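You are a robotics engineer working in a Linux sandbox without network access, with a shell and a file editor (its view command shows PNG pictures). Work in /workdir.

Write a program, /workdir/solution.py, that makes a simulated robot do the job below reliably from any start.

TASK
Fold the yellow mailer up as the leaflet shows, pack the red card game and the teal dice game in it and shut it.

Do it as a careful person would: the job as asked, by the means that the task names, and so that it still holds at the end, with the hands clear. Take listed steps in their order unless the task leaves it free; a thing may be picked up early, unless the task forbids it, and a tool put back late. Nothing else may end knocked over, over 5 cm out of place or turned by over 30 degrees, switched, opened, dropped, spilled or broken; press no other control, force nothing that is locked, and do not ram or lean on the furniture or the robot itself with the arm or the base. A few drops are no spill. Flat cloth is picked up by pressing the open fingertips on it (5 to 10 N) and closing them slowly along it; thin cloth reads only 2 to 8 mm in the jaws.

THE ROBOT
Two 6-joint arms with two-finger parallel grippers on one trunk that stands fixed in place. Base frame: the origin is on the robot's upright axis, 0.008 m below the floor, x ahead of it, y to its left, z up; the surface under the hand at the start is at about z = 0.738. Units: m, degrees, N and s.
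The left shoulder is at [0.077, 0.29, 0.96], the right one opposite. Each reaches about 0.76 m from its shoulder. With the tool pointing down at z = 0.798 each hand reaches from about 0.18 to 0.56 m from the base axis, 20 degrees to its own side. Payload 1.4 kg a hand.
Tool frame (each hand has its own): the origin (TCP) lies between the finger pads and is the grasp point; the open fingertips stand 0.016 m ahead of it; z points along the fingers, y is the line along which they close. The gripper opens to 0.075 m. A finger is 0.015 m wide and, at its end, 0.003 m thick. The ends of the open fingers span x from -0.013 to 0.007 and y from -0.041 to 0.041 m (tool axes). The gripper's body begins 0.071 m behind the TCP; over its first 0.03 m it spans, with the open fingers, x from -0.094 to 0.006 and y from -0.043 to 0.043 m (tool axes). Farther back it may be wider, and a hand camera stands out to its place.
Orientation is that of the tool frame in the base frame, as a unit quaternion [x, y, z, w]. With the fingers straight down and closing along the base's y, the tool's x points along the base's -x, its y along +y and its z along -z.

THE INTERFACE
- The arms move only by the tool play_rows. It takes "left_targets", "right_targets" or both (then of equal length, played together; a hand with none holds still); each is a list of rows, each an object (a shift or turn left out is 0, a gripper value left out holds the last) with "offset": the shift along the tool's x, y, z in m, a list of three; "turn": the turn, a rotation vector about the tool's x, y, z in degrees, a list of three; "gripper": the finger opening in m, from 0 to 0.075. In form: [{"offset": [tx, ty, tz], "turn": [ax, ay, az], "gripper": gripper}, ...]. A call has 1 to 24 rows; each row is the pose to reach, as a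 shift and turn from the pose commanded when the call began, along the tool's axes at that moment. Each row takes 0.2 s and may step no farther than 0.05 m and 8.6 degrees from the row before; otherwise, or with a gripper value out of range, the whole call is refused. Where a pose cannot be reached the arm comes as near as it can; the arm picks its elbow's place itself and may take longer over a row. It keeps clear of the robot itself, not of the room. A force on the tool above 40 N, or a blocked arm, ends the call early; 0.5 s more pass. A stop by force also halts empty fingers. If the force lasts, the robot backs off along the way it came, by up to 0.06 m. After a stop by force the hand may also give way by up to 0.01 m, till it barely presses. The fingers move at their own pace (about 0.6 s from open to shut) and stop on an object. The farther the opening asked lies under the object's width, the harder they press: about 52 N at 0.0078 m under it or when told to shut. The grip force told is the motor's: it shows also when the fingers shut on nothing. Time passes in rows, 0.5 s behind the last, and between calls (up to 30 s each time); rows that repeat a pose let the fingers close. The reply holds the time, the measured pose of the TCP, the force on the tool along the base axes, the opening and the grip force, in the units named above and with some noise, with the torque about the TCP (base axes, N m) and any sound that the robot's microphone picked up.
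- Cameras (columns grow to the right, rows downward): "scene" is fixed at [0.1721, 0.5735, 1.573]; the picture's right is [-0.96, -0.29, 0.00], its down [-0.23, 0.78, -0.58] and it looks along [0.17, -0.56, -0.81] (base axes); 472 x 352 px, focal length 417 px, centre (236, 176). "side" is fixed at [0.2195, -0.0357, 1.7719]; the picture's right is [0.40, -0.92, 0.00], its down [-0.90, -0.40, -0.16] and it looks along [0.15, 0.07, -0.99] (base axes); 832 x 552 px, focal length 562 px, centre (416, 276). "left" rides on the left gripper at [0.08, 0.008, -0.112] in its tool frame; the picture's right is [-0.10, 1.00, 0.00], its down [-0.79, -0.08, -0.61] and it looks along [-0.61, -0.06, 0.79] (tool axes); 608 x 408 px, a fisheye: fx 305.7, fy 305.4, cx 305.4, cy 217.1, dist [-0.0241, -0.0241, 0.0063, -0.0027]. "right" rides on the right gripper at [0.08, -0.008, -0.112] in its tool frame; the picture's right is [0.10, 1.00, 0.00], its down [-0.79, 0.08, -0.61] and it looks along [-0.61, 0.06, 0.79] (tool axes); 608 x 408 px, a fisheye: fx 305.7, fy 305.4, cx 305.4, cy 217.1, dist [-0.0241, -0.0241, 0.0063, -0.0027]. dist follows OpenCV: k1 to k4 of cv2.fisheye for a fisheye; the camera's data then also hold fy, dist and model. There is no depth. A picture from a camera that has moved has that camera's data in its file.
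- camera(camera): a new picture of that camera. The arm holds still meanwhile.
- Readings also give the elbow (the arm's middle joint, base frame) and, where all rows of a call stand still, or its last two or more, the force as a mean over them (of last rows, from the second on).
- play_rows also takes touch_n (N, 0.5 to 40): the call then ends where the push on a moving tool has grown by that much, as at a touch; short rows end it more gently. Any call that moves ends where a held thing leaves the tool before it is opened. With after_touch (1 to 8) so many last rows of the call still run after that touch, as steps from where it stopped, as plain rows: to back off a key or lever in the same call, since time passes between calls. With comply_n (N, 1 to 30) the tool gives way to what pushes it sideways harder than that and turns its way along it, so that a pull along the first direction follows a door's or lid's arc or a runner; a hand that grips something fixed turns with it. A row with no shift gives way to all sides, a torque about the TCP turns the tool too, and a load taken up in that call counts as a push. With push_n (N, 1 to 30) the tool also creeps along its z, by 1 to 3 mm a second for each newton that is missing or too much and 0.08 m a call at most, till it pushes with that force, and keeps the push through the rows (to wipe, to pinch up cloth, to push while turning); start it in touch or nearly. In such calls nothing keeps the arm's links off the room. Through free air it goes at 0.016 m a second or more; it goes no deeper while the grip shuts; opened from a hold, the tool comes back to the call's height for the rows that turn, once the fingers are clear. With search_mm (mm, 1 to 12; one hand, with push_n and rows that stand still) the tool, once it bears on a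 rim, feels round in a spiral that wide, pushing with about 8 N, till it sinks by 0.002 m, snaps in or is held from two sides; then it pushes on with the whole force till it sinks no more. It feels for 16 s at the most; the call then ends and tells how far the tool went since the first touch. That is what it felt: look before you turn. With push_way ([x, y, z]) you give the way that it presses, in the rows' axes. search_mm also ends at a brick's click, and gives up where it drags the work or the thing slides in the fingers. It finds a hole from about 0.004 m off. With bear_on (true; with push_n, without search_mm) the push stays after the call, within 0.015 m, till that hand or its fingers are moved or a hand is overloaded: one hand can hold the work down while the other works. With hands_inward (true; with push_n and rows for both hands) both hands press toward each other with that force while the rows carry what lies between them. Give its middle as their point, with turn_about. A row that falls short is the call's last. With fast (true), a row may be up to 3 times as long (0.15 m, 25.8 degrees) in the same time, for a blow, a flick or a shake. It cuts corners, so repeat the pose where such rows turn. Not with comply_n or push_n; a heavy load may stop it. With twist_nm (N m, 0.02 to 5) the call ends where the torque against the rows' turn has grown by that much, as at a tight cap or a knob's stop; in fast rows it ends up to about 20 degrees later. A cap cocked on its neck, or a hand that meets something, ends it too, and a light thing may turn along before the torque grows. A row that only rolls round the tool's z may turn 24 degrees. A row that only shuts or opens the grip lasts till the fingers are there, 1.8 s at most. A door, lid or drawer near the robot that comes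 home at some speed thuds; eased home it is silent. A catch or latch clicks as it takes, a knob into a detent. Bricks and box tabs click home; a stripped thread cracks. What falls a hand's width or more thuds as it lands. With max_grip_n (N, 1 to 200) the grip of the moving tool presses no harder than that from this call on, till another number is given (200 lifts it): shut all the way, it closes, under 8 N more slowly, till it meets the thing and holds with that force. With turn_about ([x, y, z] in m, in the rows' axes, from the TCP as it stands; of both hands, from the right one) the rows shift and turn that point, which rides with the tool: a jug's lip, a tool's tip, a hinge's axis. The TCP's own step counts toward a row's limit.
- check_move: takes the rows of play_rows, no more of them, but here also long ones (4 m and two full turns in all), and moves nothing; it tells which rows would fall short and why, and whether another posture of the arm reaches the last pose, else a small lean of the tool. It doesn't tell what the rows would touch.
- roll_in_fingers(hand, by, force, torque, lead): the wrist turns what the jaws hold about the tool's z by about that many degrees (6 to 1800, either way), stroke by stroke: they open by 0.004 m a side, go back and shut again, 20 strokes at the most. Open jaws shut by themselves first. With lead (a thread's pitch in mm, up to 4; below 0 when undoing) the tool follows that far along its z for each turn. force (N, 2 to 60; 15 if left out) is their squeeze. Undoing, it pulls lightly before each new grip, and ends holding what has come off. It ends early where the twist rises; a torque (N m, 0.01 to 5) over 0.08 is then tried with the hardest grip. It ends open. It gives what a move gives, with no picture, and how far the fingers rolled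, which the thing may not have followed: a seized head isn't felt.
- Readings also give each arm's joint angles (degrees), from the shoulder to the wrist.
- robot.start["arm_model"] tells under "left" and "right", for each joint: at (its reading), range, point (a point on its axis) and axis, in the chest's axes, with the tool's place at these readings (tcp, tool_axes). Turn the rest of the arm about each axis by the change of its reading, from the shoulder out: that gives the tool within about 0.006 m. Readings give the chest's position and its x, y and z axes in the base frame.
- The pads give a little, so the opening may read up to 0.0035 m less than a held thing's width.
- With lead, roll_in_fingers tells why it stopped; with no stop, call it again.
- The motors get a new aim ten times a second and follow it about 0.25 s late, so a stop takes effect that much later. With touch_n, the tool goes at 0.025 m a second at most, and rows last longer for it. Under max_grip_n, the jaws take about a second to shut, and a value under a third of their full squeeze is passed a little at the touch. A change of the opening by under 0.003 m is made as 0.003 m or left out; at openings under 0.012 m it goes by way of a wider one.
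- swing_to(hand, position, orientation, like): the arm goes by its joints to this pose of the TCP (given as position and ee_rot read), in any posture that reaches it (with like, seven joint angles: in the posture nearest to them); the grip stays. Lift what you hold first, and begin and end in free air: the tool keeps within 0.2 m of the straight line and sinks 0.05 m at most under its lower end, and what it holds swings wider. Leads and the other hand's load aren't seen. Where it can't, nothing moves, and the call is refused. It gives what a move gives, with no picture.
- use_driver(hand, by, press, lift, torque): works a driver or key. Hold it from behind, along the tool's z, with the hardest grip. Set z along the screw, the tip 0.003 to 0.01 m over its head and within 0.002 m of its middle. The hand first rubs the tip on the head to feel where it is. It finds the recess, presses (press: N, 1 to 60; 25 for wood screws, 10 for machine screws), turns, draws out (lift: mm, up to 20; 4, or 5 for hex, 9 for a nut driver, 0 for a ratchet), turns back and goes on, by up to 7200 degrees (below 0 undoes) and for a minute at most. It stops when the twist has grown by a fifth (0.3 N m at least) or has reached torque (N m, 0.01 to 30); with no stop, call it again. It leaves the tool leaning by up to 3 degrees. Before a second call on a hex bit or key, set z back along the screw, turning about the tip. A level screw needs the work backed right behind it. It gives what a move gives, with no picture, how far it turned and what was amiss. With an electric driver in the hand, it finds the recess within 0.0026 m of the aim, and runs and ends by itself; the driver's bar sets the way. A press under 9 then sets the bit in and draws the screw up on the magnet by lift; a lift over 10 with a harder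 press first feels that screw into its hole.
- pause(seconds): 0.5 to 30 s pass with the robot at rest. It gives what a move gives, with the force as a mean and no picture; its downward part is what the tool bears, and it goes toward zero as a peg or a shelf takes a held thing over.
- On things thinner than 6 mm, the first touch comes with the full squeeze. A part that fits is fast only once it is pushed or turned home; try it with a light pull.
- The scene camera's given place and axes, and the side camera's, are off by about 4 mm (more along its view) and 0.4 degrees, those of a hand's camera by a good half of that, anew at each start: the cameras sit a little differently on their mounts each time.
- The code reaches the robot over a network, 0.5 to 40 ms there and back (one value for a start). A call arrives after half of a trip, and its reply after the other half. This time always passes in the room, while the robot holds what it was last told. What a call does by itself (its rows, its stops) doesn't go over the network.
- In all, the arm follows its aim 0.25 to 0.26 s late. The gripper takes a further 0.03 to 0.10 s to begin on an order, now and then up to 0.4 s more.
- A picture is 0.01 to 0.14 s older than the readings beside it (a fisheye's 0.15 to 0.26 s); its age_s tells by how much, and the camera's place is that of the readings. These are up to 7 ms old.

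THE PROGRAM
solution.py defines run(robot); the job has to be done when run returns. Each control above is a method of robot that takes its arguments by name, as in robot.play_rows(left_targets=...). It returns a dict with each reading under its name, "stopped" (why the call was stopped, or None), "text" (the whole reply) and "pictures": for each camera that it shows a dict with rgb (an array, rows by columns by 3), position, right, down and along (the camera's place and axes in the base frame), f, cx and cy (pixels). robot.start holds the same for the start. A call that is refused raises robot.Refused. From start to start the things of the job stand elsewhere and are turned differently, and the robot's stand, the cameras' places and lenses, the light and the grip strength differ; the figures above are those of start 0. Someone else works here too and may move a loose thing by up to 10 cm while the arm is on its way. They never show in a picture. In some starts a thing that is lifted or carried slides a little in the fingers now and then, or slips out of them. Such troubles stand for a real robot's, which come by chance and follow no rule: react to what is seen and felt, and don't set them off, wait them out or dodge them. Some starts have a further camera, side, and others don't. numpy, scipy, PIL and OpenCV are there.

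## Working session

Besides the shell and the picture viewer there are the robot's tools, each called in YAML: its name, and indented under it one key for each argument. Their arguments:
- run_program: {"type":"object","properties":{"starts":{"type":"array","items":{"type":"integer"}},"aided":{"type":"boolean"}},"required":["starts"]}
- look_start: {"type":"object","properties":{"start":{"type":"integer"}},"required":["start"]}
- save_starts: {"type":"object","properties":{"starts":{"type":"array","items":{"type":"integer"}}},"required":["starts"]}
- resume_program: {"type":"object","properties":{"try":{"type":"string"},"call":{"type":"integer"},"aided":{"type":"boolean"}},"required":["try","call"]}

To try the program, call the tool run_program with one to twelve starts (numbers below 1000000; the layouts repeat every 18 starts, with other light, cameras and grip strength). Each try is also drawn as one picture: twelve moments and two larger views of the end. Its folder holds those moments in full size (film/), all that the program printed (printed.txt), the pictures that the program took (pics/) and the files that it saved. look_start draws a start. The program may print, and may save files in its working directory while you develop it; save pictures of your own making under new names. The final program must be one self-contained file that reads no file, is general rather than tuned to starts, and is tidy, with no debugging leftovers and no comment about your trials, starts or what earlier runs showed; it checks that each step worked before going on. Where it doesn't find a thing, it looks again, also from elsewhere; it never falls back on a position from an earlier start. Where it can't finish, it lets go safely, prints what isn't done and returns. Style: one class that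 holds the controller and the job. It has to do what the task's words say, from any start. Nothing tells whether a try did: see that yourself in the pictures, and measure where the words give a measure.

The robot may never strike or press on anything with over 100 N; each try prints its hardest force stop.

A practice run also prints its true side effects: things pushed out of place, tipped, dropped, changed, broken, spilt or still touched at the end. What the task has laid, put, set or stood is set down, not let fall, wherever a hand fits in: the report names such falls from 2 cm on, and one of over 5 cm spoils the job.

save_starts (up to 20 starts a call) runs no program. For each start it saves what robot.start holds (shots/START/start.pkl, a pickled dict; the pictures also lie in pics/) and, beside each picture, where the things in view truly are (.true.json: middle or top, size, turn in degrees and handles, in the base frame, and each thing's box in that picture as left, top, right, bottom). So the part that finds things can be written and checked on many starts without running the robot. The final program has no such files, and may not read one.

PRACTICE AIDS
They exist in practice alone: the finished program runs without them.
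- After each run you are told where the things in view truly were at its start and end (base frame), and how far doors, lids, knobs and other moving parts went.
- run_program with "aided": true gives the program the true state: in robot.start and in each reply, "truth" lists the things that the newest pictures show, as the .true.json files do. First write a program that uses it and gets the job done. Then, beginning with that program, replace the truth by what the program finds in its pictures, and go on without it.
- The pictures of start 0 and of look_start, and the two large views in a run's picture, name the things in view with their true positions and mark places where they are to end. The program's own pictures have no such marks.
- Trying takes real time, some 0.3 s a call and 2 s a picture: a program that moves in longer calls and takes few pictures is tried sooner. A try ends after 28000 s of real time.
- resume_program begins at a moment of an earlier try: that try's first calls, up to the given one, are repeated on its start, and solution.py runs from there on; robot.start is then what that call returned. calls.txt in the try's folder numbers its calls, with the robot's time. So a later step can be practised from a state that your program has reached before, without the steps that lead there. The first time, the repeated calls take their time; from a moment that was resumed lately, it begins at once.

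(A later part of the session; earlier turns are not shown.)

run_program:
  starts: [103,106,110,100,101,102,104,105]
  aided: false

```text
start 103: the program ran to its end; ended at 1040 s after 667 calls; force stops 1, the hardest at 40 N; side effects: none; picture: runs/102_start103/film.png
truly, at the start (base frame, m): yellow mailer middle [0.353, -0.056, 0.735], turned -84.0 degrees; red card game middle [0.413, 0.214, 0.745], turned -54.0 degrees; yellow mailer inside top [0.357, -0.056, 0.737], turned -84.0 degrees; teal dice game middle [0.428, -0.361, 0.746], turned -91.0 degrees; yellow mailer left wall top middle [0.337, 0.099, 0.735], turned to 0.0 degrees (shut 90.0, open 0.0); yellow mailer left inner wall middle [0.334, 0.131, 0.735], turned to 0.0 degrees (shut 90.0, open 0.0); yellow mailer left outer wall middle [0.34, 0.066, 0.735], turned to 0.0 degrees (shut 90.0, open 0.0); yellow mailer right inner wall middle [0.371, -0.243, 0.735], turned to 0.0 degrees (shut 90.0, open 0.0); yellow mailer right wall top middle [0.368, -0.211, 0.735], turned to 0.0 degrees (shut 90.0, open 0.0); yellow mailer right front ear middle [0.273, -0.183, 0.735], turned to -0.0 degrees (shut 90.0, open 0.0); yellow mailer right outer wall middle [0.365, -0.178, 0.735], turned to 0.0 degrees (shut 90.0, open 0.0); yellow mailer left front ear middle [0.249, 0.053, 0.735], turned to -0.0 degrees (shut 90.0, open 0.0); yellow mailer left back ear middle [0.433, 0.071, 0.735], turned to 0.0 degrees (shut 90.0, open 0.0); yellow mailer right back ear middle [0.456, -0.165, 0.735], turned to 0.0 degrees (shut 90.0, open 0.0); yellow mailer front wall middle [0.26, -0.065, 0.735], turned to 0.0 degrees (shut 90.0, open 0.0); yellow mailer back wall middle [0.446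, -0.047, 0.735], turned to -0.0 degrees (shut 90.0, open 0.0)
truly, at the end (base frame, m): yellow mailer middle [0.382, -0.02, 0.735], turned -92.0 degrees; red card game middle [0.394, 0.012, 0.748], turned -2.0 degrees; yellow mailer inside top [0.386, -0.02, 0.737], turned -92.0 degrees; teal dice game middle [0.394, -0.055, 0.749], turned 180.0 degrees; yellow mailer right wall top middle [0.379, -0.11, 0.795], turned to 80.5 degrees (shut 90.0, open 0.0); yellow mailer left wall top middle [0.386, 0.07, 0.795], turned to 80.9 degrees (shut 90.0, open 0.0); yellow mailer right lid wing middle [0.379, -0.102, 0.77], turned to 89.3 degrees (shut 90.0, open 0.0); yellow mailer right outer wall middle [0.379, -0.113, 0.765], turned to 89.6 degrees (shut 90.0, open 0.0); yellow mailer right inner wall middle [0.379, -0.106, 0.766], turned to 98.7 degrees (shut 90.0, open 0.0); yellow mailer right back ear middle [0.414, -0.111, 0.763], turned to 89.6 degrees (shut 90.0, open 0.0); yellow mailer left front ear middle [0.35, 0.072, 0.764], turned to 89.6 degrees (shut 90.0, open 0.0); yellow mailer left lid wing middle [0.386, 0.062, 0.77], turned to 90.0 degrees (shut 90.0, open 0.0); yellow mailer left outer wall middle [0.386, 0.074, 0.765], turned to 89.6 degrees (shut 90.0, open 0.0); yellow mailer left inner wall middle [0.386, 0.067, 0.766], turned to 98.3 degrees (shut 90.0, open 0.0); yellow mailer lid middle [0.383, -0.02, 0.792], turned to 91.3 degrees (shut 90.0, open 0.0); yellow mailer left back ear middle [0.421, 0.069, 0.763], turned to 89.6 degrees (shut 90.0, open 0.0)
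truly, parts that move: yellow mailer left wall top turns from 90 (shut) to 0 (open) degrees: 0 at the start, -1 to 99.1 on the way, 80.9 at the end; yellow mailer left inner wall turns from 90 (shut) to 0 (open) degrees: 0 at the start, 0 to 109.6 on the way, 98.3 at the end; yellow mailer left outer wall turns from 90 (shut) to 0 (open) degrees: 0 at the start, -1.1 to 90.5 on the way, 89.6 at the end; yellow mailer right inner wall turns from 90 (shut) to 0 (open) degrees: 0 at the start, -0.2 to 109.4 on the way, 98.7 at the end; yellow mailer right wall top turns from 90 (shut) to 0 (open) degrees: 0 at the start, -1.1 to 99.3 on the way, 80.5 at the end; yellow mailer right front ear turns from 90 (shut) to 0 (open) degrees: -0 at the start, -52.3 to 172 on the way, 89.6 at the end; yellow mailer right outer wall turns from 90 (shut) to 0 (open) degrees: 0 at the start, -0.1 to 90.5 on the way, 89.6 at the end; yellow mailer left front ear turns from 90 (shut) to 0 (open) degrees: -0 at the start, -52.3 to 165 on the way, 89.6 at the end
The mailer is folded, packed and shut.

start 106: the program ran to its end; ended at 998 s after 628 calls; force stops 0; side effects: none; picture: runs/102_start106/film.png
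truly, at the start (base frame, m): yellow mailer middle [0.316, -0.016, 0.738], turned -90.0 degrees; red card game middle [0.38, 0.343, 0.748], turned 86.0 degrees; yellow mailer inside top [0.32, -0.016, 0.74], turned -90.0 degrees; teal dice game middle [0.451, -0.341, 0.749], turned -76.0 degrees; yellow mailer left inner wall middle [0.315, 0.172, 0.738], turned to 0.0 degrees (shut 90.0, open 0.0); yellow mailer left wall top middle [0.315, 0.14, 0.738], turned to 0.0 degrees (shut 90.0, open 0.0); yellow mailer left outer wall middle [0.315, 0.107, 0.738], turned to 0.0 degrees (shut 90.0, open 0.0); yellow mailer left front ear middle [0.223, 0.102, 0.738], turned to -0.0 degrees (shut 90.0, open 0.0); yellow mailer left back ear middle [0.408, 0.103, 0.738], turned to 0.0 degrees (shut 90.0, open 0.0); yellow mailer front wall middle [0.223, -0.017, 0.738], turned to 0.0 degrees (shut 90.0, open 0.0); yellow mailer back wall middle [0.41, -0.016, 0.738], turned to -0.0 degrees (shut 90.0, open 0.0); yellow mailer left lid wing middle [0.503, 0.089, 0.738], turned to 0.0 degrees (shut 90.0, open 0.0); yellow mailer lid middle [0.502, -0.015, 0.738], turned to -0.0 degrees (shut 90.0, open 0.0); yellow mailer right inner wall middle [0.317, -0.204, 0.738], turned to 0.0 degrees (shut 90.0, open 0.0); yellow mailer right outer wall middle [0.317, -0.139, 0.738], turned to 0.0 degrees (shut 90.0, open 0.0); yellow mailer right wall top middle [0.317, -0.172, 0.738], turned to 0.0 degrees (shut 90.0, open 0.0)
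truly, at the end (base frame, m): yellow mailer middle [0.371, 0.003, 0.738], turned -92.0 degrees; red card game middle [0.371, 0.037, 0.751], turned -2.0 degrees; yellow mailer inside top [0.375, 0.003, 0.74], turned -92.0 degrees; teal dice game middle [0.377, -0.026, 0.752], turned -1.0 degrees; yellow mailer left wall top middle [0.374, 0.093, 0.798], turned to 82.1 degrees (shut 90.0, open 0.0); yellow mailer right wall top middle [0.369, -0.087, 0.798], turned to 83.4 degrees (shut 90.0, open 0.0); yellow mailer left front ear middle [0.339, 0.094, 0.767], turned to 89.6 degrees (shut 90.0, open 0.0); yellow mailer left lid wing middle [0.374, 0.085, 0.773], turned to 89.4 degrees (shut 90.0, open 0.0); yellow mailer left outer wall middle [0.374, 0.096, 0.768], turned to 89.6 degrees (shut 90.0, open 0.0); yellow mailer left inner wall middle [0.374, 0.089, 0.769], turned to 97.2 degrees (shut 90.0, open 0.0); yellow mailer right lid wing middle [0.369, -0.079, 0.773], turned to 91.5 degrees (shut 90.0, open 0.0); yellow mailer right outer wall middle [0.368, -0.091, 0.768], turned to 89.6 degrees (shut 90.0, open 0.0); yellow mailer right inner wall middle [0.369, -0.084, 0.769], turned to 95.8 degrees (shut 90.0, open 0.0); yellow mailer right back ear middle [0.404, -0.088, 0.766], turned to 89.6 degrees (shut 90.0, open 0.0); yellow mailer right front ear middle [0.333, -0.086, 0.767], turned to 89.6 degrees (shut 90.0, open 0.0); yellow mailer lid middle [0.372, 0.003, 0.795], turned to 91.1 degrees (shut 90.0, open 0.0)
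truly, parts that move: yellow mailer left inner wall turns from 90 (shut) to 0 (open) degrees: 0 at the start, -0.1 to 107.3 on the way, 97.2 at the end; yellow mailer left wall top turns from 90 (shut) to 0 (open) degrees: 0 at the start, -1 to 99.2 on the way, 82.1 at the end; yellow mailer left outer wall turns from 90 (shut) to 0 (open) degrees: 0 at the start, -1.1 to 90.5 on the way, 89.6 at the end; yellow mailer left front ear turns from 90 (shut) to 0 (open) degrees: -0 at the start, -49.9 to 170.6 on the way, 89.6 at the end; yellow mailer left back ear turns from 90 (shut) to 0 (open) degrees: 0 at the start, -77.5 to 166.6 on the way, 89.6 at the end; yellow mailer front wall turns from 90 (shut) to 0 (open) degrees: 0 at the start, 0 to 152.4 on the way, 89.3 at the end; yellow mailer back wall turns from 90 (shut) to 0 (open) degrees: -0 at the start, -0 to 121.5 on the way, 91 at the end; yellow mailer left lid wing turns from 90 (shut) to 0 (open) degrees: 0 at the start, -1.4 to 169.9 on the way, 89.4 at the end
The mailer is folded, packed and shut.

start 110: the program ran to its end; ended at 1002 s after 629 calls; force stops 0; side effects: none; picture: runs/102_start110/film.png
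truly, at the start (base frame, m): yellow mailer middle [0.448, 0.007, 0.737], turned -97.0 degrees; red card game middle [0.501, 0.255, 0.747], turned -3.0 degrees; yellow mailer inside top [0.452, 0.006, 0.739], turned -97.0 degrees; teal dice game middle [0.508, -0.324, 0.748], turned -93.0 degrees; yellow mailer right front ear middle [0.343, -0.101, 0.737], turned to -0.0 degrees (shut 90.0, open 0.0); yellow mailer right wall top middle [0.43, -0.148, 0.737], turned to 0.0 degrees (shut 90.0, open 0.0); yellow mailer right outer wall middle [0.434, -0.115, 0.737], turned to 0.0 degrees (shut 90.0, open 0.0); yellow mailer right inner wall middle [0.426, -0.18, 0.737], turned to 0.0 degrees (shut 90.0, open 0.0); yellow mailer front wall middle [0.355, 0.017, 0.737], turned to 0.0 degrees (shut 90.0, open 0.0); yellow mailer right back ear middle [0.526, -0.121, 0.737], turned to 0.0 degrees (shut 90.0, open 0.0); yellow mailer back wall middle [0.541, -0.004, 0.737], turned to -0.0 degrees (shut 90.0, open 0.0); yellow mailer left front ear middle [0.369, 0.135, 0.737], turned to -0.0 degrees (shut 90.0, open 0.0); yellow mailer left outer wall middle [0.462, 0.129, 0.737], turned to 0.0 degrees (shut 90.0, open 0.0); yellow mailer right lid wing middle [0.622, -0.118, 0.737], turned to 0.0 degrees (shut 90.0, open 0.0); yellow mailer left wall top middle [0.465, 0.162, 0.737], turned to 0.0 degrees (shut 90.0, open 0.0); yellow mailer left back ear middle [0.553, 0.114, 0.737], turned to 0.0 degrees (shut 90.0, open 0.0)
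truly, at the end (base frame, m): yellow mailer middle [0.4, -0.02, 0.737], turned -93.0 degrees; red card game middle [0.409, 0.014, 0.75], turned -4.0 degrees; yellow mailer inside top [0.404, -0.02, 0.739], turned -93.0 degrees; teal dice game middle [0.409, -0.053, 0.751], turned 178.0 degrees; yellow mailer right wall top middle [0.395, -0.11, 0.797], turned to 82.1 degrees (shut 90.0, open 0.0); yellow mailer left wall top middle [0.404, 0.07, 0.797], turned to 83.4 degrees (shut 90.0, open 0.0); yellow mailer right lid wing middle [0.396, -0.101, 0.772], turned to 92.3 degrees (shut 90.0, open 0.0); yellow mailer right outer wall middle [0.395, -0.113, 0.767], turned to 89.6 degrees (shut 90.0, open 0.0); yellow mailer right inner wall middle [0.395, -0.106, 0.768], turned to 97.2 degrees (shut 90.0, open 0.0); yellow mailer right back ear middle [0.43, -0.112, 0.765], turned to 89.6 degrees (shut 90.0, open 0.0); yellow mailer left front ear middle [0.369, 0.072, 0.766], turned to 89.6 degrees (shut 90.0, open 0.0); yellow mailer right front ear middle [0.36, -0.108, 0.766], turned to 89.6 degrees (shut 90.0, open 0.0); yellow mailer left lid wing middle [0.404, 0.062, 0.772], turned to 89.1 degrees (shut 90.0, open 0.0); yellow mailer left outer wall middle [0.404, 0.073, 0.767], turned to 89.6 degrees (shut 90.0, open 0.0); yellow mailer left inner wall middle [0.404, 0.066, 0.768], turned to 95.8 degrees (shut 90.0, open 0.0); yellow mailer lid middle [0.4, -0.02, 0.794], turned to 91.2 degrees (shut 90.0, open 0.0)
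truly, parts that move: yellow mailer right front ear turns from 90 (shut) to 0 (open) degrees: -0 at the start, -36.1 to 169.7 on the way, 89.6 at the end; yellow mailer right wall top turns from 90 (shut) to 0 (open) degrees: 0 at the start, -1.9 to 99.2 on the way, 82.1 at the end; yellow mailer right outer wall turns from 90 (shut) to 0 (open) degrees: 0 at the start, -0.1 to 90.5 on the way, 89.6 at the end; yellow mailer right inner wall turns from 90 (shut) to 0 (open) degrees: 0 at the start, 0 to 107.2 on the way, 97.2 at the end; yellow mailer front wall turns from 90 (shut) to 0 (open) degrees: 0 at the start, 0 to 148.9 on the way, 89.3 at the end; yellow mailer right back ear turns from 90 (shut) to 0 (open) degrees: 0 at the start, -78.5 to 169.2 on the way, 89.6 at the end; yellow mailer back wall turns from 90 (shut) to 0 (open) degrees: -0 at the start, -0 to 118.9 on the way, 90.9 at the end; yellow mailer left front ear turns from 90 (shut) to 0 (open) degrees: -0 at the start, -36.1 to 164.7 on the way, 89.6 at the end
The mailer is folded, packed and shut.

start 100: the program ran to its end; ended at 1101 s after 678 calls; force stops 1, the hardest at 40 N; side effects: none; picture: runs/102_start100/film.png
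truly, at the start (base frame, m): yellow mailer middle [0.248, -0.092, 0.74], turned -97.0 degrees; red card game middle [0.355, 0.287, 0.75], turned -93.0 degrees; yellow mailer inside top [0.252, -0.093, 0.742], turned -97.0 degrees; teal dice game middle [0.326, -0.374, 0.751], turned -98.0 degrees; yellow mailer left inner wall middle [0.27, 0.095, 0.74], turned to 0.0 degrees (shut 90.0, open 0.0); yellow mailer left wall top middle [0.266, 0.063, 0.74], turned to 0.0 degrees (shut 90.0, open 0.0); yellow mailer left back ear middle [0.354, 0.015, 0.74], turned to 0.0 degrees (shut 90.0, open 0.0); yellow mailer left outer wall middle [0.262, 0.03, 0.74], turned to 0.0 degrees (shut 90.0, open 0.0); yellow mailer left lid wing middle [0.446, -0.01, 0.74], turned to 0.0 degrees (shut 90.0, open 0.0); yellow mailer left front ear middle [0.17, 0.036, 0.74], turned to -0.0 degrees (shut 90.0, open 0.0); yellow mailer back wall middle [0.341, -0.103, 0.74], turned to -0.0 degrees (shut 90.0, open 0.0); yellow mailer right back ear middle [0.326, -0.22, 0.74], turned to 0.0 degrees (shut 90.0, open 0.0); yellow mailer right inner wall middle [0.227, -0.279, 0.74], turned to 0.0 degrees (shut 90.0, open 0.0); yellow mailer right wall top middle [0.23, -0.247, 0.74], turned to 0.0 degrees (shut 90.0, open 0.0); yellow mailer right lid wing middle [0.422, -0.217, 0.74], turned to 0.0 degrees (shut 90.0, open 0.0); yellow mailer right outer wall middle [0.234, -0.214, 0.74], turned to 0.0 degrees (shut 90.0, open 0.0)
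truly, at the end (base frame, m): yellow mailer middle [0.374, -0.02, 0.74], turned -92.0 degrees; red card game middle [0.378, 0.014, 0.753], turned -3.0 degrees; yellow mailer inside top [0.378, -0.02, 0.742], turned -92.0 degrees; teal dice game middle [0.377, -0.053, 0.754], turned 179.0 degrees; yellow mailer right wall top middle [0.372, -0.11, 0.8], turned to 81.8 degrees (shut 90.0, open 0.0); yellow mailer left wall top middle [0.377, 0.07, 0.8], turned to 81.1 degrees (shut 90.0, open 0.0); yellow mailer right lid wing middle [0.372, -0.102, 0.775], turned to 89.8 degrees (shut 90.0, open 0.0); yellow mailer right outer wall middle [0.372, -0.113, 0.77], turned to 89.6 degrees (shut 90.0, open 0.0); yellow mailer right inner wall middle [0.372, -0.106, 0.771], turned to 97.4 degrees (shut 90.0, open 0.0); yellow mailer right back ear middle [0.407, -0.111, 0.768], turned to 89.6 degrees (shut 90.0, open 0.0); yellow mailer right front ear middle [0.336, -0.109, 0.769], turned to 89.6 degrees (shut 90.0, open 0.0); yellow mailer left front ear middle [0.342, 0.071, 0.769], turned to 89.6 degrees (shut 90.0, open 0.0); yellow mailer left lid wing middle [0.377, 0.061, 0.775], turned to 92.4 degrees (shut 90.0, open 0.0); yellow mailer left outer wall middle [0.377, 0.074, 0.77], turned to 89.6 degrees (shut 90.0, open 0.0); yellow mailer left inner wall middle [0.377, 0.067, 0.771], turned to 98.1 degrees (shut 90.0, open 0.0); yellow mailer lid middle [0.375, -0.02, 0.797], turned to 91.5 degrees (shut 90.0, open 0.0)
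truly, parts that move: yellow mailer left inner wall turns from 90 (shut) to 0 (open) degrees: 0 at the start, -0.1 to 109.9 on the way, 98.1 at the end; yellow mailer left wall top turns from 90 (shut) to 0 (open) degrees: 0 at the start, -1.7 to 98.7 on the way, 81.1 at the end; yellow mailer left back ear turns from 90 (shut) to 0 (open) degrees: 0 at the start, -77 to 166.1 on the way, 89.6 at the end; yellow mailer left outer wall turns from 90 (shut) to 0 (open) degrees: 0 at the start, -0.4 to 90.6 on the way, 89.6 at the end; yellow mailer left lid wing turns from 90 (shut) to 0 (open) degrees: 0 at the start, 0 to 171.2 on the way, 92.4 at the end; yellow mailer left front ear turns from 90 (shut) to 0 (open) degrees: -0 at the start, -27.9 to 169.8 on the way, 89.6 at the end; yellow mailer back wall turns from 90 (shut) to 0 (open) degrees: -0 at the start, -0 to 122.4 on the way, 90.6 at the end; yellow mailer right back ear turns from 90 (shut) to 0 (open) degrees: 0 at the start, -77 to 169.1 on the way, 89.6 at the end
The mailer is folded, packed and shut.

start 101: the program ran to its end; ended at 972 s after 611 calls; force stops 0; side effects: none; picture: runs/102_start101/film.png
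truly, at the start (base frame, m): yellow mailer middle [0.329, 0.039, 0.727], turned -86.0 degrees; red card game middle [0.442, 0.376, 0.736], turned -137.0 degrees; yellow mailer inside top [0.333, 0.04, 0.728], turned -86.0 degrees; teal dice game middle [0.388, -0.253, 0.737], turned -73.0 degrees; yellow mailer right inner wall middle [0.342, -0.148, 0.727], turned to 0.0 degrees (shut 90.0, open 0.0); yellow mailer left inner wall middle [0.316, 0.227, 0.727], turned to 0.0 degrees (shut 90.0, open 0.0); yellow mailer right wall top middle [0.34, -0.116, 0.727], turned to 0.0 degrees (shut 90.0, open 0.0); yellow mailer left wall top middle [0.319, 0.195, 0.727], turned to 0.0 degrees (shut 90.0, open 0.0); yellow mailer right front ear middle [0.245, -0.085, 0.727], turned to -0.0 degrees (shut 90.0, open 0.0); yellow mailer right outer wall middle [0.337, -0.083, 0.727], turned to 0.0 degrees (shut 90.0, open 0.0)
truly, at the end (base frame, m): yellow mailer middle [0.367, 0.02, 0.727], turned -93.0 degrees; red card game middle [0.37, 0.053, 0.739], turned 177.0 degrees; yellow mailer inside top [0.371, 0.02, 0.728], turned -93.0 degrees; teal dice game middle [0.371, -0.012, 0.74], turned 178.0 degrees; yellow mailer left wall top middle [0.371, 0.11, 0.786], turned to 81.7 degrees (shut 90.0, open 0.0); yellow mailer right wall top middle [0.362, -0.07, 0.786], turned to 85.4 degrees (shut 90.0, open 0.0); yellow mailer left front ear middle [0.335, 0.112, 0.756], turned to 89.6 degrees (shut 90.0, open 0.0); yellow mailer left lid wing middle [0.37, 0.102, 0.762], turned to 89.8 degrees (shut 90.0, open 0.0); yellow mailer left inner wall middle [0.371, 0.107, 0.758], turned to 97.6 degrees (shut 90.0, open 0.0); yellow mailer left outer wall middle [0.371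, 0.114, 0.757], turned to 89.6 degrees (shut 90.0, open 0.0); yellow mailer right lid wing middle [0.363, -0.061, 0.762], turned to 91.5 degrees (shut 90.0, open 0.0); yellow mailer right outer wall middle [0.362, -0.073, 0.757], turned to 89.5 degrees (shut 90.0, open 0.0); yellow mailer right inner wall middle [0.363, -0.066, 0.757], turned to 93.9 degrees (shut 90.0, open 0.0); yellow mailer right back ear middle [0.397, -0.071, 0.755], turned to 89.6 degrees (shut 90.0, open 0.0); yellow mailer right front ear middle [0.327, -0.068, 0.756], turned to 89.6 degrees (shut 90.0, open 0.0); yellow mailer lid middle [0.367, 0.02, 0.784], turned to 91.2 degrees (shut 90.0, open 0.0)
truly, parts that move: yellow mailer right inner wall turns from 90 (shut) to 0 (open) degrees: 0 at the start, 0 to 99.4 on the way, 93.9 at the end; yellow mailer left inner wall turns from 90 (shut) to 0 (open) degrees: 0 at the start, -0.2 to 99.8 on the way, 97.6 at the end; yellow mailer right wall top turns from 90 (shut) to 0 (open) degrees: 0 at the start, -0.7 to 99.4 on the way, 85.4 at the end; yellow mailer left wall top turns from 90 (shut) to 0 (open) degrees: 0 at the start, 0 to 99.5 on the way, 81.7 at the end; yellow mailer right front ear turns from 90 (shut) to 0 (open) degrees: -0 at the start, -51.3 to 166.8 on the way, 89.6 at the end; yellow mailer right outer wall turns from 90 (shut) to 0 (open) degrees: 0 at the start, -0.9 to 90.5 on the way, 89.5 at the end; yellow mailer left back ear turns from 90 (shut) to 0 (open) degrees: 0 at the start, -78.8 to 171.7 on the way, 89.6 at the end; yellow mailer left outer wall turns from 90 (shut) to 0 (open) degrees: 0 at the start, -0.2 to 90.5 on the way, 89.6 at the end
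The mailer is folded, packed and shut.

start 102: the program ran to its end; ended at 1209 s after 805 calls; force stops 0; side effects: none; picture: runs/102_start102/film.png
truly, at the start (base frame, m): yellow mailer middle [0.468, -0.151, 0.741], turned -98.0 degrees; red card game middle [0.521, 0.215, 0.751], turned 42.0 degrees; yellow mailer inside top [0.472, -0.152, 0.743], turned -98.0 degrees; teal dice game middle [0.527, -0.385, 0.752], turned -106.0 degrees; yellow mailer right inner wall middle [0.442, -0.338, 0.741], turned to 0.0 degrees (shut 90.0, open 0.0); yellow mailer right front ear middle [0.36, -0.256, 0.741], turned to -0.0 degrees (shut 90.0, open 0.0); yellow mailer right wall top middle [0.446, -0.306, 0.741], turned to 0.0 degrees (shut 90.0, open 0.0); yellow mailer right outer wall middle [0.451, -0.273, 0.741], turned to 0.0 degrees (shut 90.0, open 0.0)
truly, at the end (base frame, m): yellow mailer middle [0.418, -0.033, 0.741], turned -102.0 degrees; red card game middle [0.422, -0.001, 0.754], turned -6.0 degrees; yellow mailer inside top [0.422, -0.033, 0.743], turned -102.0 degrees; teal dice game middle [0.414, -0.064, 0.755], turned 167.0 degrees; yellow mailer right wall top middle [0.399, -0.121, 0.801], turned to 80.6 degrees (shut 90.0, open 0.0); yellow mailer right lid wing middle [0.4, -0.112, 0.776], turned to 91.6 degrees (shut 90.0, open 0.0); yellow mailer right outer wall middle [0.398, -0.124, 0.771], turned to 89.6 degrees (shut 90.0, open 0.0); yellow mailer right inner wall middle [0.4, -0.117, 0.772], turned to 98.6 degrees (shut 90.0, open 0.0); yellow mailer right back ear middle [0.433, -0.128, 0.769], turned to 89.6 degrees (shut 90.0, open 0.0); yellow mailer left wall top middle [0.436, 0.056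, 0.801], turned to 80.6 degrees (shut 90.0, open 0.0); yellow mailer right front ear middle [0.364, -0.113, 0.77], turned to 89.6 degrees (shut 90.0, open 0.0); yellow mailer left front ear middle [0.401, 0.063, 0.77], turned to 89.6 degrees (shut 90.0, open 0.0); yellow mailer lid middle [0.418, -0.033, 0.798], turned to 91.0 degrees (shut 90.0, open 0.0); yellow mailer left lid wing middle [0.434, 0.048, 0.776], turned to 90.3 degrees (shut 90.0, open 0.0); yellow mailer left inner wall middle [0.436, 0.052, 0.772], turned to 98.6 degrees (shut 90.0, open 0.0); yellow mailer left outer wall middle [0.437, 0.059, 0.771], turned to 89.6 degrees (shut 90.0, open 0.0)
truly, parts that move: yellow mailer right inner wall turns from 90 (shut) to 0 (open) degrees: 0 at the start, -0.1 to 109.7 on the way, 98.6 at the end; yellow mailer right front ear turns from 90 (shut) to 0 (open) degrees: -0 at the start, -71.4 to 171.4 on the way, 89.6 at the end; yellow mailer right wall top turns from 90 (shut) to 0 (open) degrees: 0 at the start, -1.1 to 99.1 on the way, 80.6 at the end; yellow mailer right outer wall turns from 90 (shut) to 0 (open) degrees: 0 at the start, 0 to 90.5 on the way, 89.6 at the end; yellow mailer left inner wall turns from 90 (shut) to 0 (open) degrees: 0 at the start, 0 to 111.4 on the way, 98.6 at the end; yellow mailer left front ear turns from 90 (shut) to 0 (open) degrees: -0 at the start, -71.4 to 165.3 on the way, 89.6 at the end; yellow mailer left wall top turns from 90 (shut) to 0 (open) degrees: 0 at the start, -1.5 to 99.3 on the way, 80.6 at the end; yellow mailer left outer wall turns from 90 (shut) to 0 (open) degrees: 0 at the start, 0 to 90.6 on the way, 89.6 at the end
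The mailer is folded, packed and shut.

start 104: the program ran to its end; ended at 1026 s after 635 calls; force stops 1, the hardest at 40 N; side effects: none; picture: runs/102_start104/film.png
truly, at the start (base frame, m): yellow mailer middle [0.279, 0.001, 0.728], turned -110.0 degrees; red card game middle [0.318, 0.365, 0.738], turned -106.0 degrees; yellow mailer inside top [0.282, 0.0, 0.73], turned -110.0 degrees; teal dice game middle [0.339, -0.331, 0.739], turned -112.0 degrees; yellow mailer right back ear middle [0.326, -0.141, 0.728], turned to 0.0 degrees (shut 90.0, open 0.0); yellow mailer right outer wall middle [0.237, -0.114, 0.728], turned to 0.0 degrees (shut 90.0, open 0.0); yellow mailer right wall top middle [0.226, -0.145, 0.728], turned to 0.0 degrees (shut 90.0, open 0.0); yellow mailer back wall middle [0.367, -0.03, 0.728], turned to -0.0 degrees (shut 90.0, open 0.0); yellow mailer right lid wing middle [0.42, -0.159, 0.728], turned to 0.0 degrees (shut 90.0, open 0.0); yellow mailer right inner wall middle [0.215, -0.176, 0.728], turned to 0.0 degrees (shut 90.0, open 0.0); yellow mailer left wall top middle [0.331, 0.148, 0.728], turned to 0.0 degrees (shut 90.0, open 0.0); yellow mailer left outer wall middle [0.32, 0.117, 0.728], turned to 0.0 degrees (shut 90.0, open 0.0); yellow mailer left inner wall middle [0.342, 0.179, 0.728], turned to 0.0 degrees (shut 90.0, open 0.0); yellow mailer lid middle [0.453, -0.061, 0.728], turned to -0.0 degrees (shut 90.0, open 0.0); yellow mailer left front ear middle [0.231, 0.144, 0.728], turned to -0.0 degrees (shut 90.0, open 0.0); yellow mailer right front ear middle [0.152, -0.079, 0.728], turned to -0.0 degrees (shut 90.0, open 0.0)
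truly, at the end (base frame, m): yellow mailer middle [0.384, 0.005, 0.728], turned -93.0 degrees; red card game middle [0.39, 0.036, 0.741], turned 176.0 degrees; yellow mailer inside top [0.388, 0.005, 0.73], turned -93.0 degrees; teal dice game middle [0.39, -0.027, 0.742], turned 178.0 degrees; yellow mailer right wall top middle [0.38, -0.085, 0.788], turned to 81.2 degrees (shut 90.0, open 0.0); yellow mailer left wall top middle [0.388, 0.095, 0.788], turned to 80.3 degrees (shut 90.0, open 0.0); yellow mailer left front ear middle [0.353, 0.097, 0.757], turned to 89.6 degrees (shut 90.0, open 0.0); yellow mailer right lid wing middle [0.38, -0.077, 0.763], turned to 89.3 degrees (shut 90.0, open 0.0); yellow mailer right outer wall middle [0.38, -0.088, 0.758], turned to 89.6 degrees (shut 90.0, open 0.0); yellow mailer right inner wall middle [0.38, -0.081, 0.759], turned to 98.0 degrees (shut 90.0, open 0.0); yellow mailer left lid wing middle [0.388, 0.087, 0.763], turned to 90.3 degrees (shut 90.0, open 0.0); yellow mailer left inner wall middle [0.388, 0.091, 0.759], turned to 98.9 degrees (shut 90.0, open 0.0); yellow mailer left outer wall middle [0.389, 0.098, 0.758], turned to 89.6 degrees (shut 90.0, open 0.0); yellow mailer right front ear middle [0.344, -0.083, 0.757], turned to 89.6 degrees (shut 90.0, open 0.0); yellow mailer lid middle [0.385, 0.005, 0.785], turned to 91.4 degrees (shut 90.0, open 0.0); yellow mailer left back ear middle [0.423, 0.093, 0.756], turned to 89.6 degrees (shut 90.0, open 0.0)
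truly, parts that move: yellow mailer right back ear turns from 90 (shut) to 0 (open) degrees: 0 at the start, -78.2 to 168 on the way, 89.6 at the end; yellow mailer right outer wall turns from 90 (shut) to 0 (open) degrees: 0 at the start, -0.6 to 90.5 on the way, 89.6 at the end; yellow mailer right wall top turns from 90 (shut) to 0 (open) degrees: 0 at the start, -1.1 to 99.3 on the way, 81.2 at the end; yellow mailer back wall turns from 90 (shut) to 0 (open) degrees: -0 at the start, -0 to 162.5 on the way, 90.7 at the end; yellow mailer right lid wing turns from 90 (shut) to 0 (open) degrees: 0 at the start, 0 to 167.3 on the way, 89.3 at the end; yellow mailer right inner wall turns from 90 (shut) to 0 (open) degrees: 0 at the start, 0 to 110.1 on the way, 98 at the end; yellow mailer left wall top turns from 90 (shut) to 0 (open) degrees: 0 at the start, -1.2 to 98.9 on the way, 80.3 at the end; yellow mailer left outer wall turns from 90 (shut) to 0 (open) degrees: 0 at the start, -0.1 to 90.8 on the way, 89.6 at the end
The mailer is folded, packed and shut.

start 105: the program ran to its end; ended at 1135 s after 725 calls; force stops 0; side effects: none; picture: runs/102_start105/film.png
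truly, at the start (base frame, m): yellow mailer middle [0.302, -0.163, 0.734], turned -89.0 degrees; red card game middle [0.454, 0.216, 0.743], turned -172.0 degrees; yellow mailer inside top [0.306, -0.163, 0.735], turned -89.0 degrees; teal dice game middle [0.364, -0.436, 0.744], turned 93.0 degrees; yellow mailer right inner wall middle [0.304, -0.351, 0.734], turned to 0.0 degrees (shut 90.0, open 0.0); yellow mailer right wall top middle [0.303, -0.319, 0.734], turned to 0.0 degrees (shut 90.0, open 0.0); yellow mailer right back ear middle [0.395, -0.281, 0.734], turned to 0.0 degrees (shut 90.0, open 0.0); yellow mailer right outer wall middle [0.303, -0.286, 0.734], turned to 0.0 degrees (shut 90.0, open 0.0); yellow mailer right lid wing middle [0.49, -0.265, 0.734], turned to 0.0 degrees (shut 90.0, open 0.0); yellow mailer right front ear middle [0.211, -0.283, 0.734], turned to 0.0 degrees (shut 90.0, open 0.0); yellow mailer back wall middle [0.396, -0.162, 0.734], turned to -0.0 degrees (shut 90.0, open 0.0); yellow mailer lid middle [0.487, -0.162, 0.734], turned to -0.0 degrees (shut 90.0, open 0.0); yellow mailer front wall middle [0.209, -0.164, 0.734], turned to 0.0 degrees (shut 90.0, open 0.0); yellow mailer tuck flap middle [0.576, -0.161, 0.734], turned to -0.0 degrees (shut 90.0, open 0.0); yellow mailer left back ear middle [0.393, -0.044, 0.734], turned to 0.0 degrees (shut 90.0, open 0.0); yellow mailer left lid wing middle [0.488, -0.058, 0.734], turned to 0.0 degrees (shut 90.0, open 0.0)
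truly, at the end (base frame, m): yellow mailer middle [0.367, -0.009, 0.734], turned -93.0 degrees; red card game middle [0.378, 0.025, 0.746], turned 178.0 degrees; yellow mailer inside top [0.371, -0.009, 0.735], turned -93.0 degrees; teal dice game middle [0.369, -0.041, 0.747], turned 177.0 degrees; yellow mailer right wall top middle [0.362, -0.099, 0.793], turned to 81.6 degrees (shut 90.0, open 0.0); yellow mailer left wall top middle [0.372, 0.081, 0.793], turned to 85.3 degrees (shut 90.0, open 0.0); yellow mailer right lid wing middle [0.363, -0.09, 0.769], turned to 92.1 degrees (shut 90.0, open 0.0); yellow mailer right outer wall middle [0.362, -0.102, 0.763], turned to 89.6 degrees (shut 90.0, open 0.0); yellow mailer right inner wall middle [0.363, -0.095, 0.765], turned to 97.6 degrees (shut 90.0, open 0.0); yellow mailer left front ear middle [0.337, 0.083, 0.762], turned to 89.6 degrees (shut 90.0, open 0.0); yellow mailer right back ear middle [0.397, -0.101, 0.762], turned to 89.6 degrees (shut 90.0, open 0.0); yellow mailer right front ear middle [0.327, -0.097, 0.762], turned to 89.6 degrees (shut 90.0, open 0.0); yellow mailer left lid wing middle [0.372, 0.072, 0.769], turned to 92.0 degrees (shut 90.0, open 0.0); yellow mailer left outer wall middle [0.372, 0.085, 0.763], turned to 89.5 degrees (shut 90.0, open 0.0); yellow mailer left inner wall middle [0.372, 0.078, 0.764], turned to 94.0 degrees (shut 90.0, open 0.0); yellow mailer lid middle [0.368, -0.009, 0.791], turned to 91.1 degrees (shut 90.0, open 0.0)
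truly, parts that move: yellow mailer right inner wall turns from 90 (shut) to 0 (open) degrees: 0 at the start, -0.3 to 107.4 on the way, 97.6 at the end; yellow mailer right wall top turns from 90 (shut) to 0 (open) degrees: 0 at the start, -1.3 to 99.4 on the way, 81.6 at the end; yellow mailer right back ear turns from 90 (shut) to 0 (open) degrees: 0 at the start, -77.7 to 172 on the way, 89.6 at the end; yellow mailer right outer wall turns from 90 (shut) to 0 (open) degrees: 0 at the start, 0 to 90.5 on the way, 89.6 at the end; yellow mailer right lid wing turns from 90 (shut) to 0 (open) degrees: 0 at the start, 0 to 170.4 on the way, 92.1 at the end; yellow mailer right front ear turns from 90 (shut) to 0 (open) degrees: 0 at the start, -68.4 to 170.2 on the way, 89.6 at the end; yellow mailer back wall turns from 90 (shut) to 0 (open) degrees: -0 at the start, -0 to 155.7 on the way, 91 at the end; yellow mailer lid turns from 90 (shut) to 0 (open) degrees: -0 at the start, -64.8 to 91.1 on the way, 91.1 at the end
The mailer is folded, packed and shut.
```

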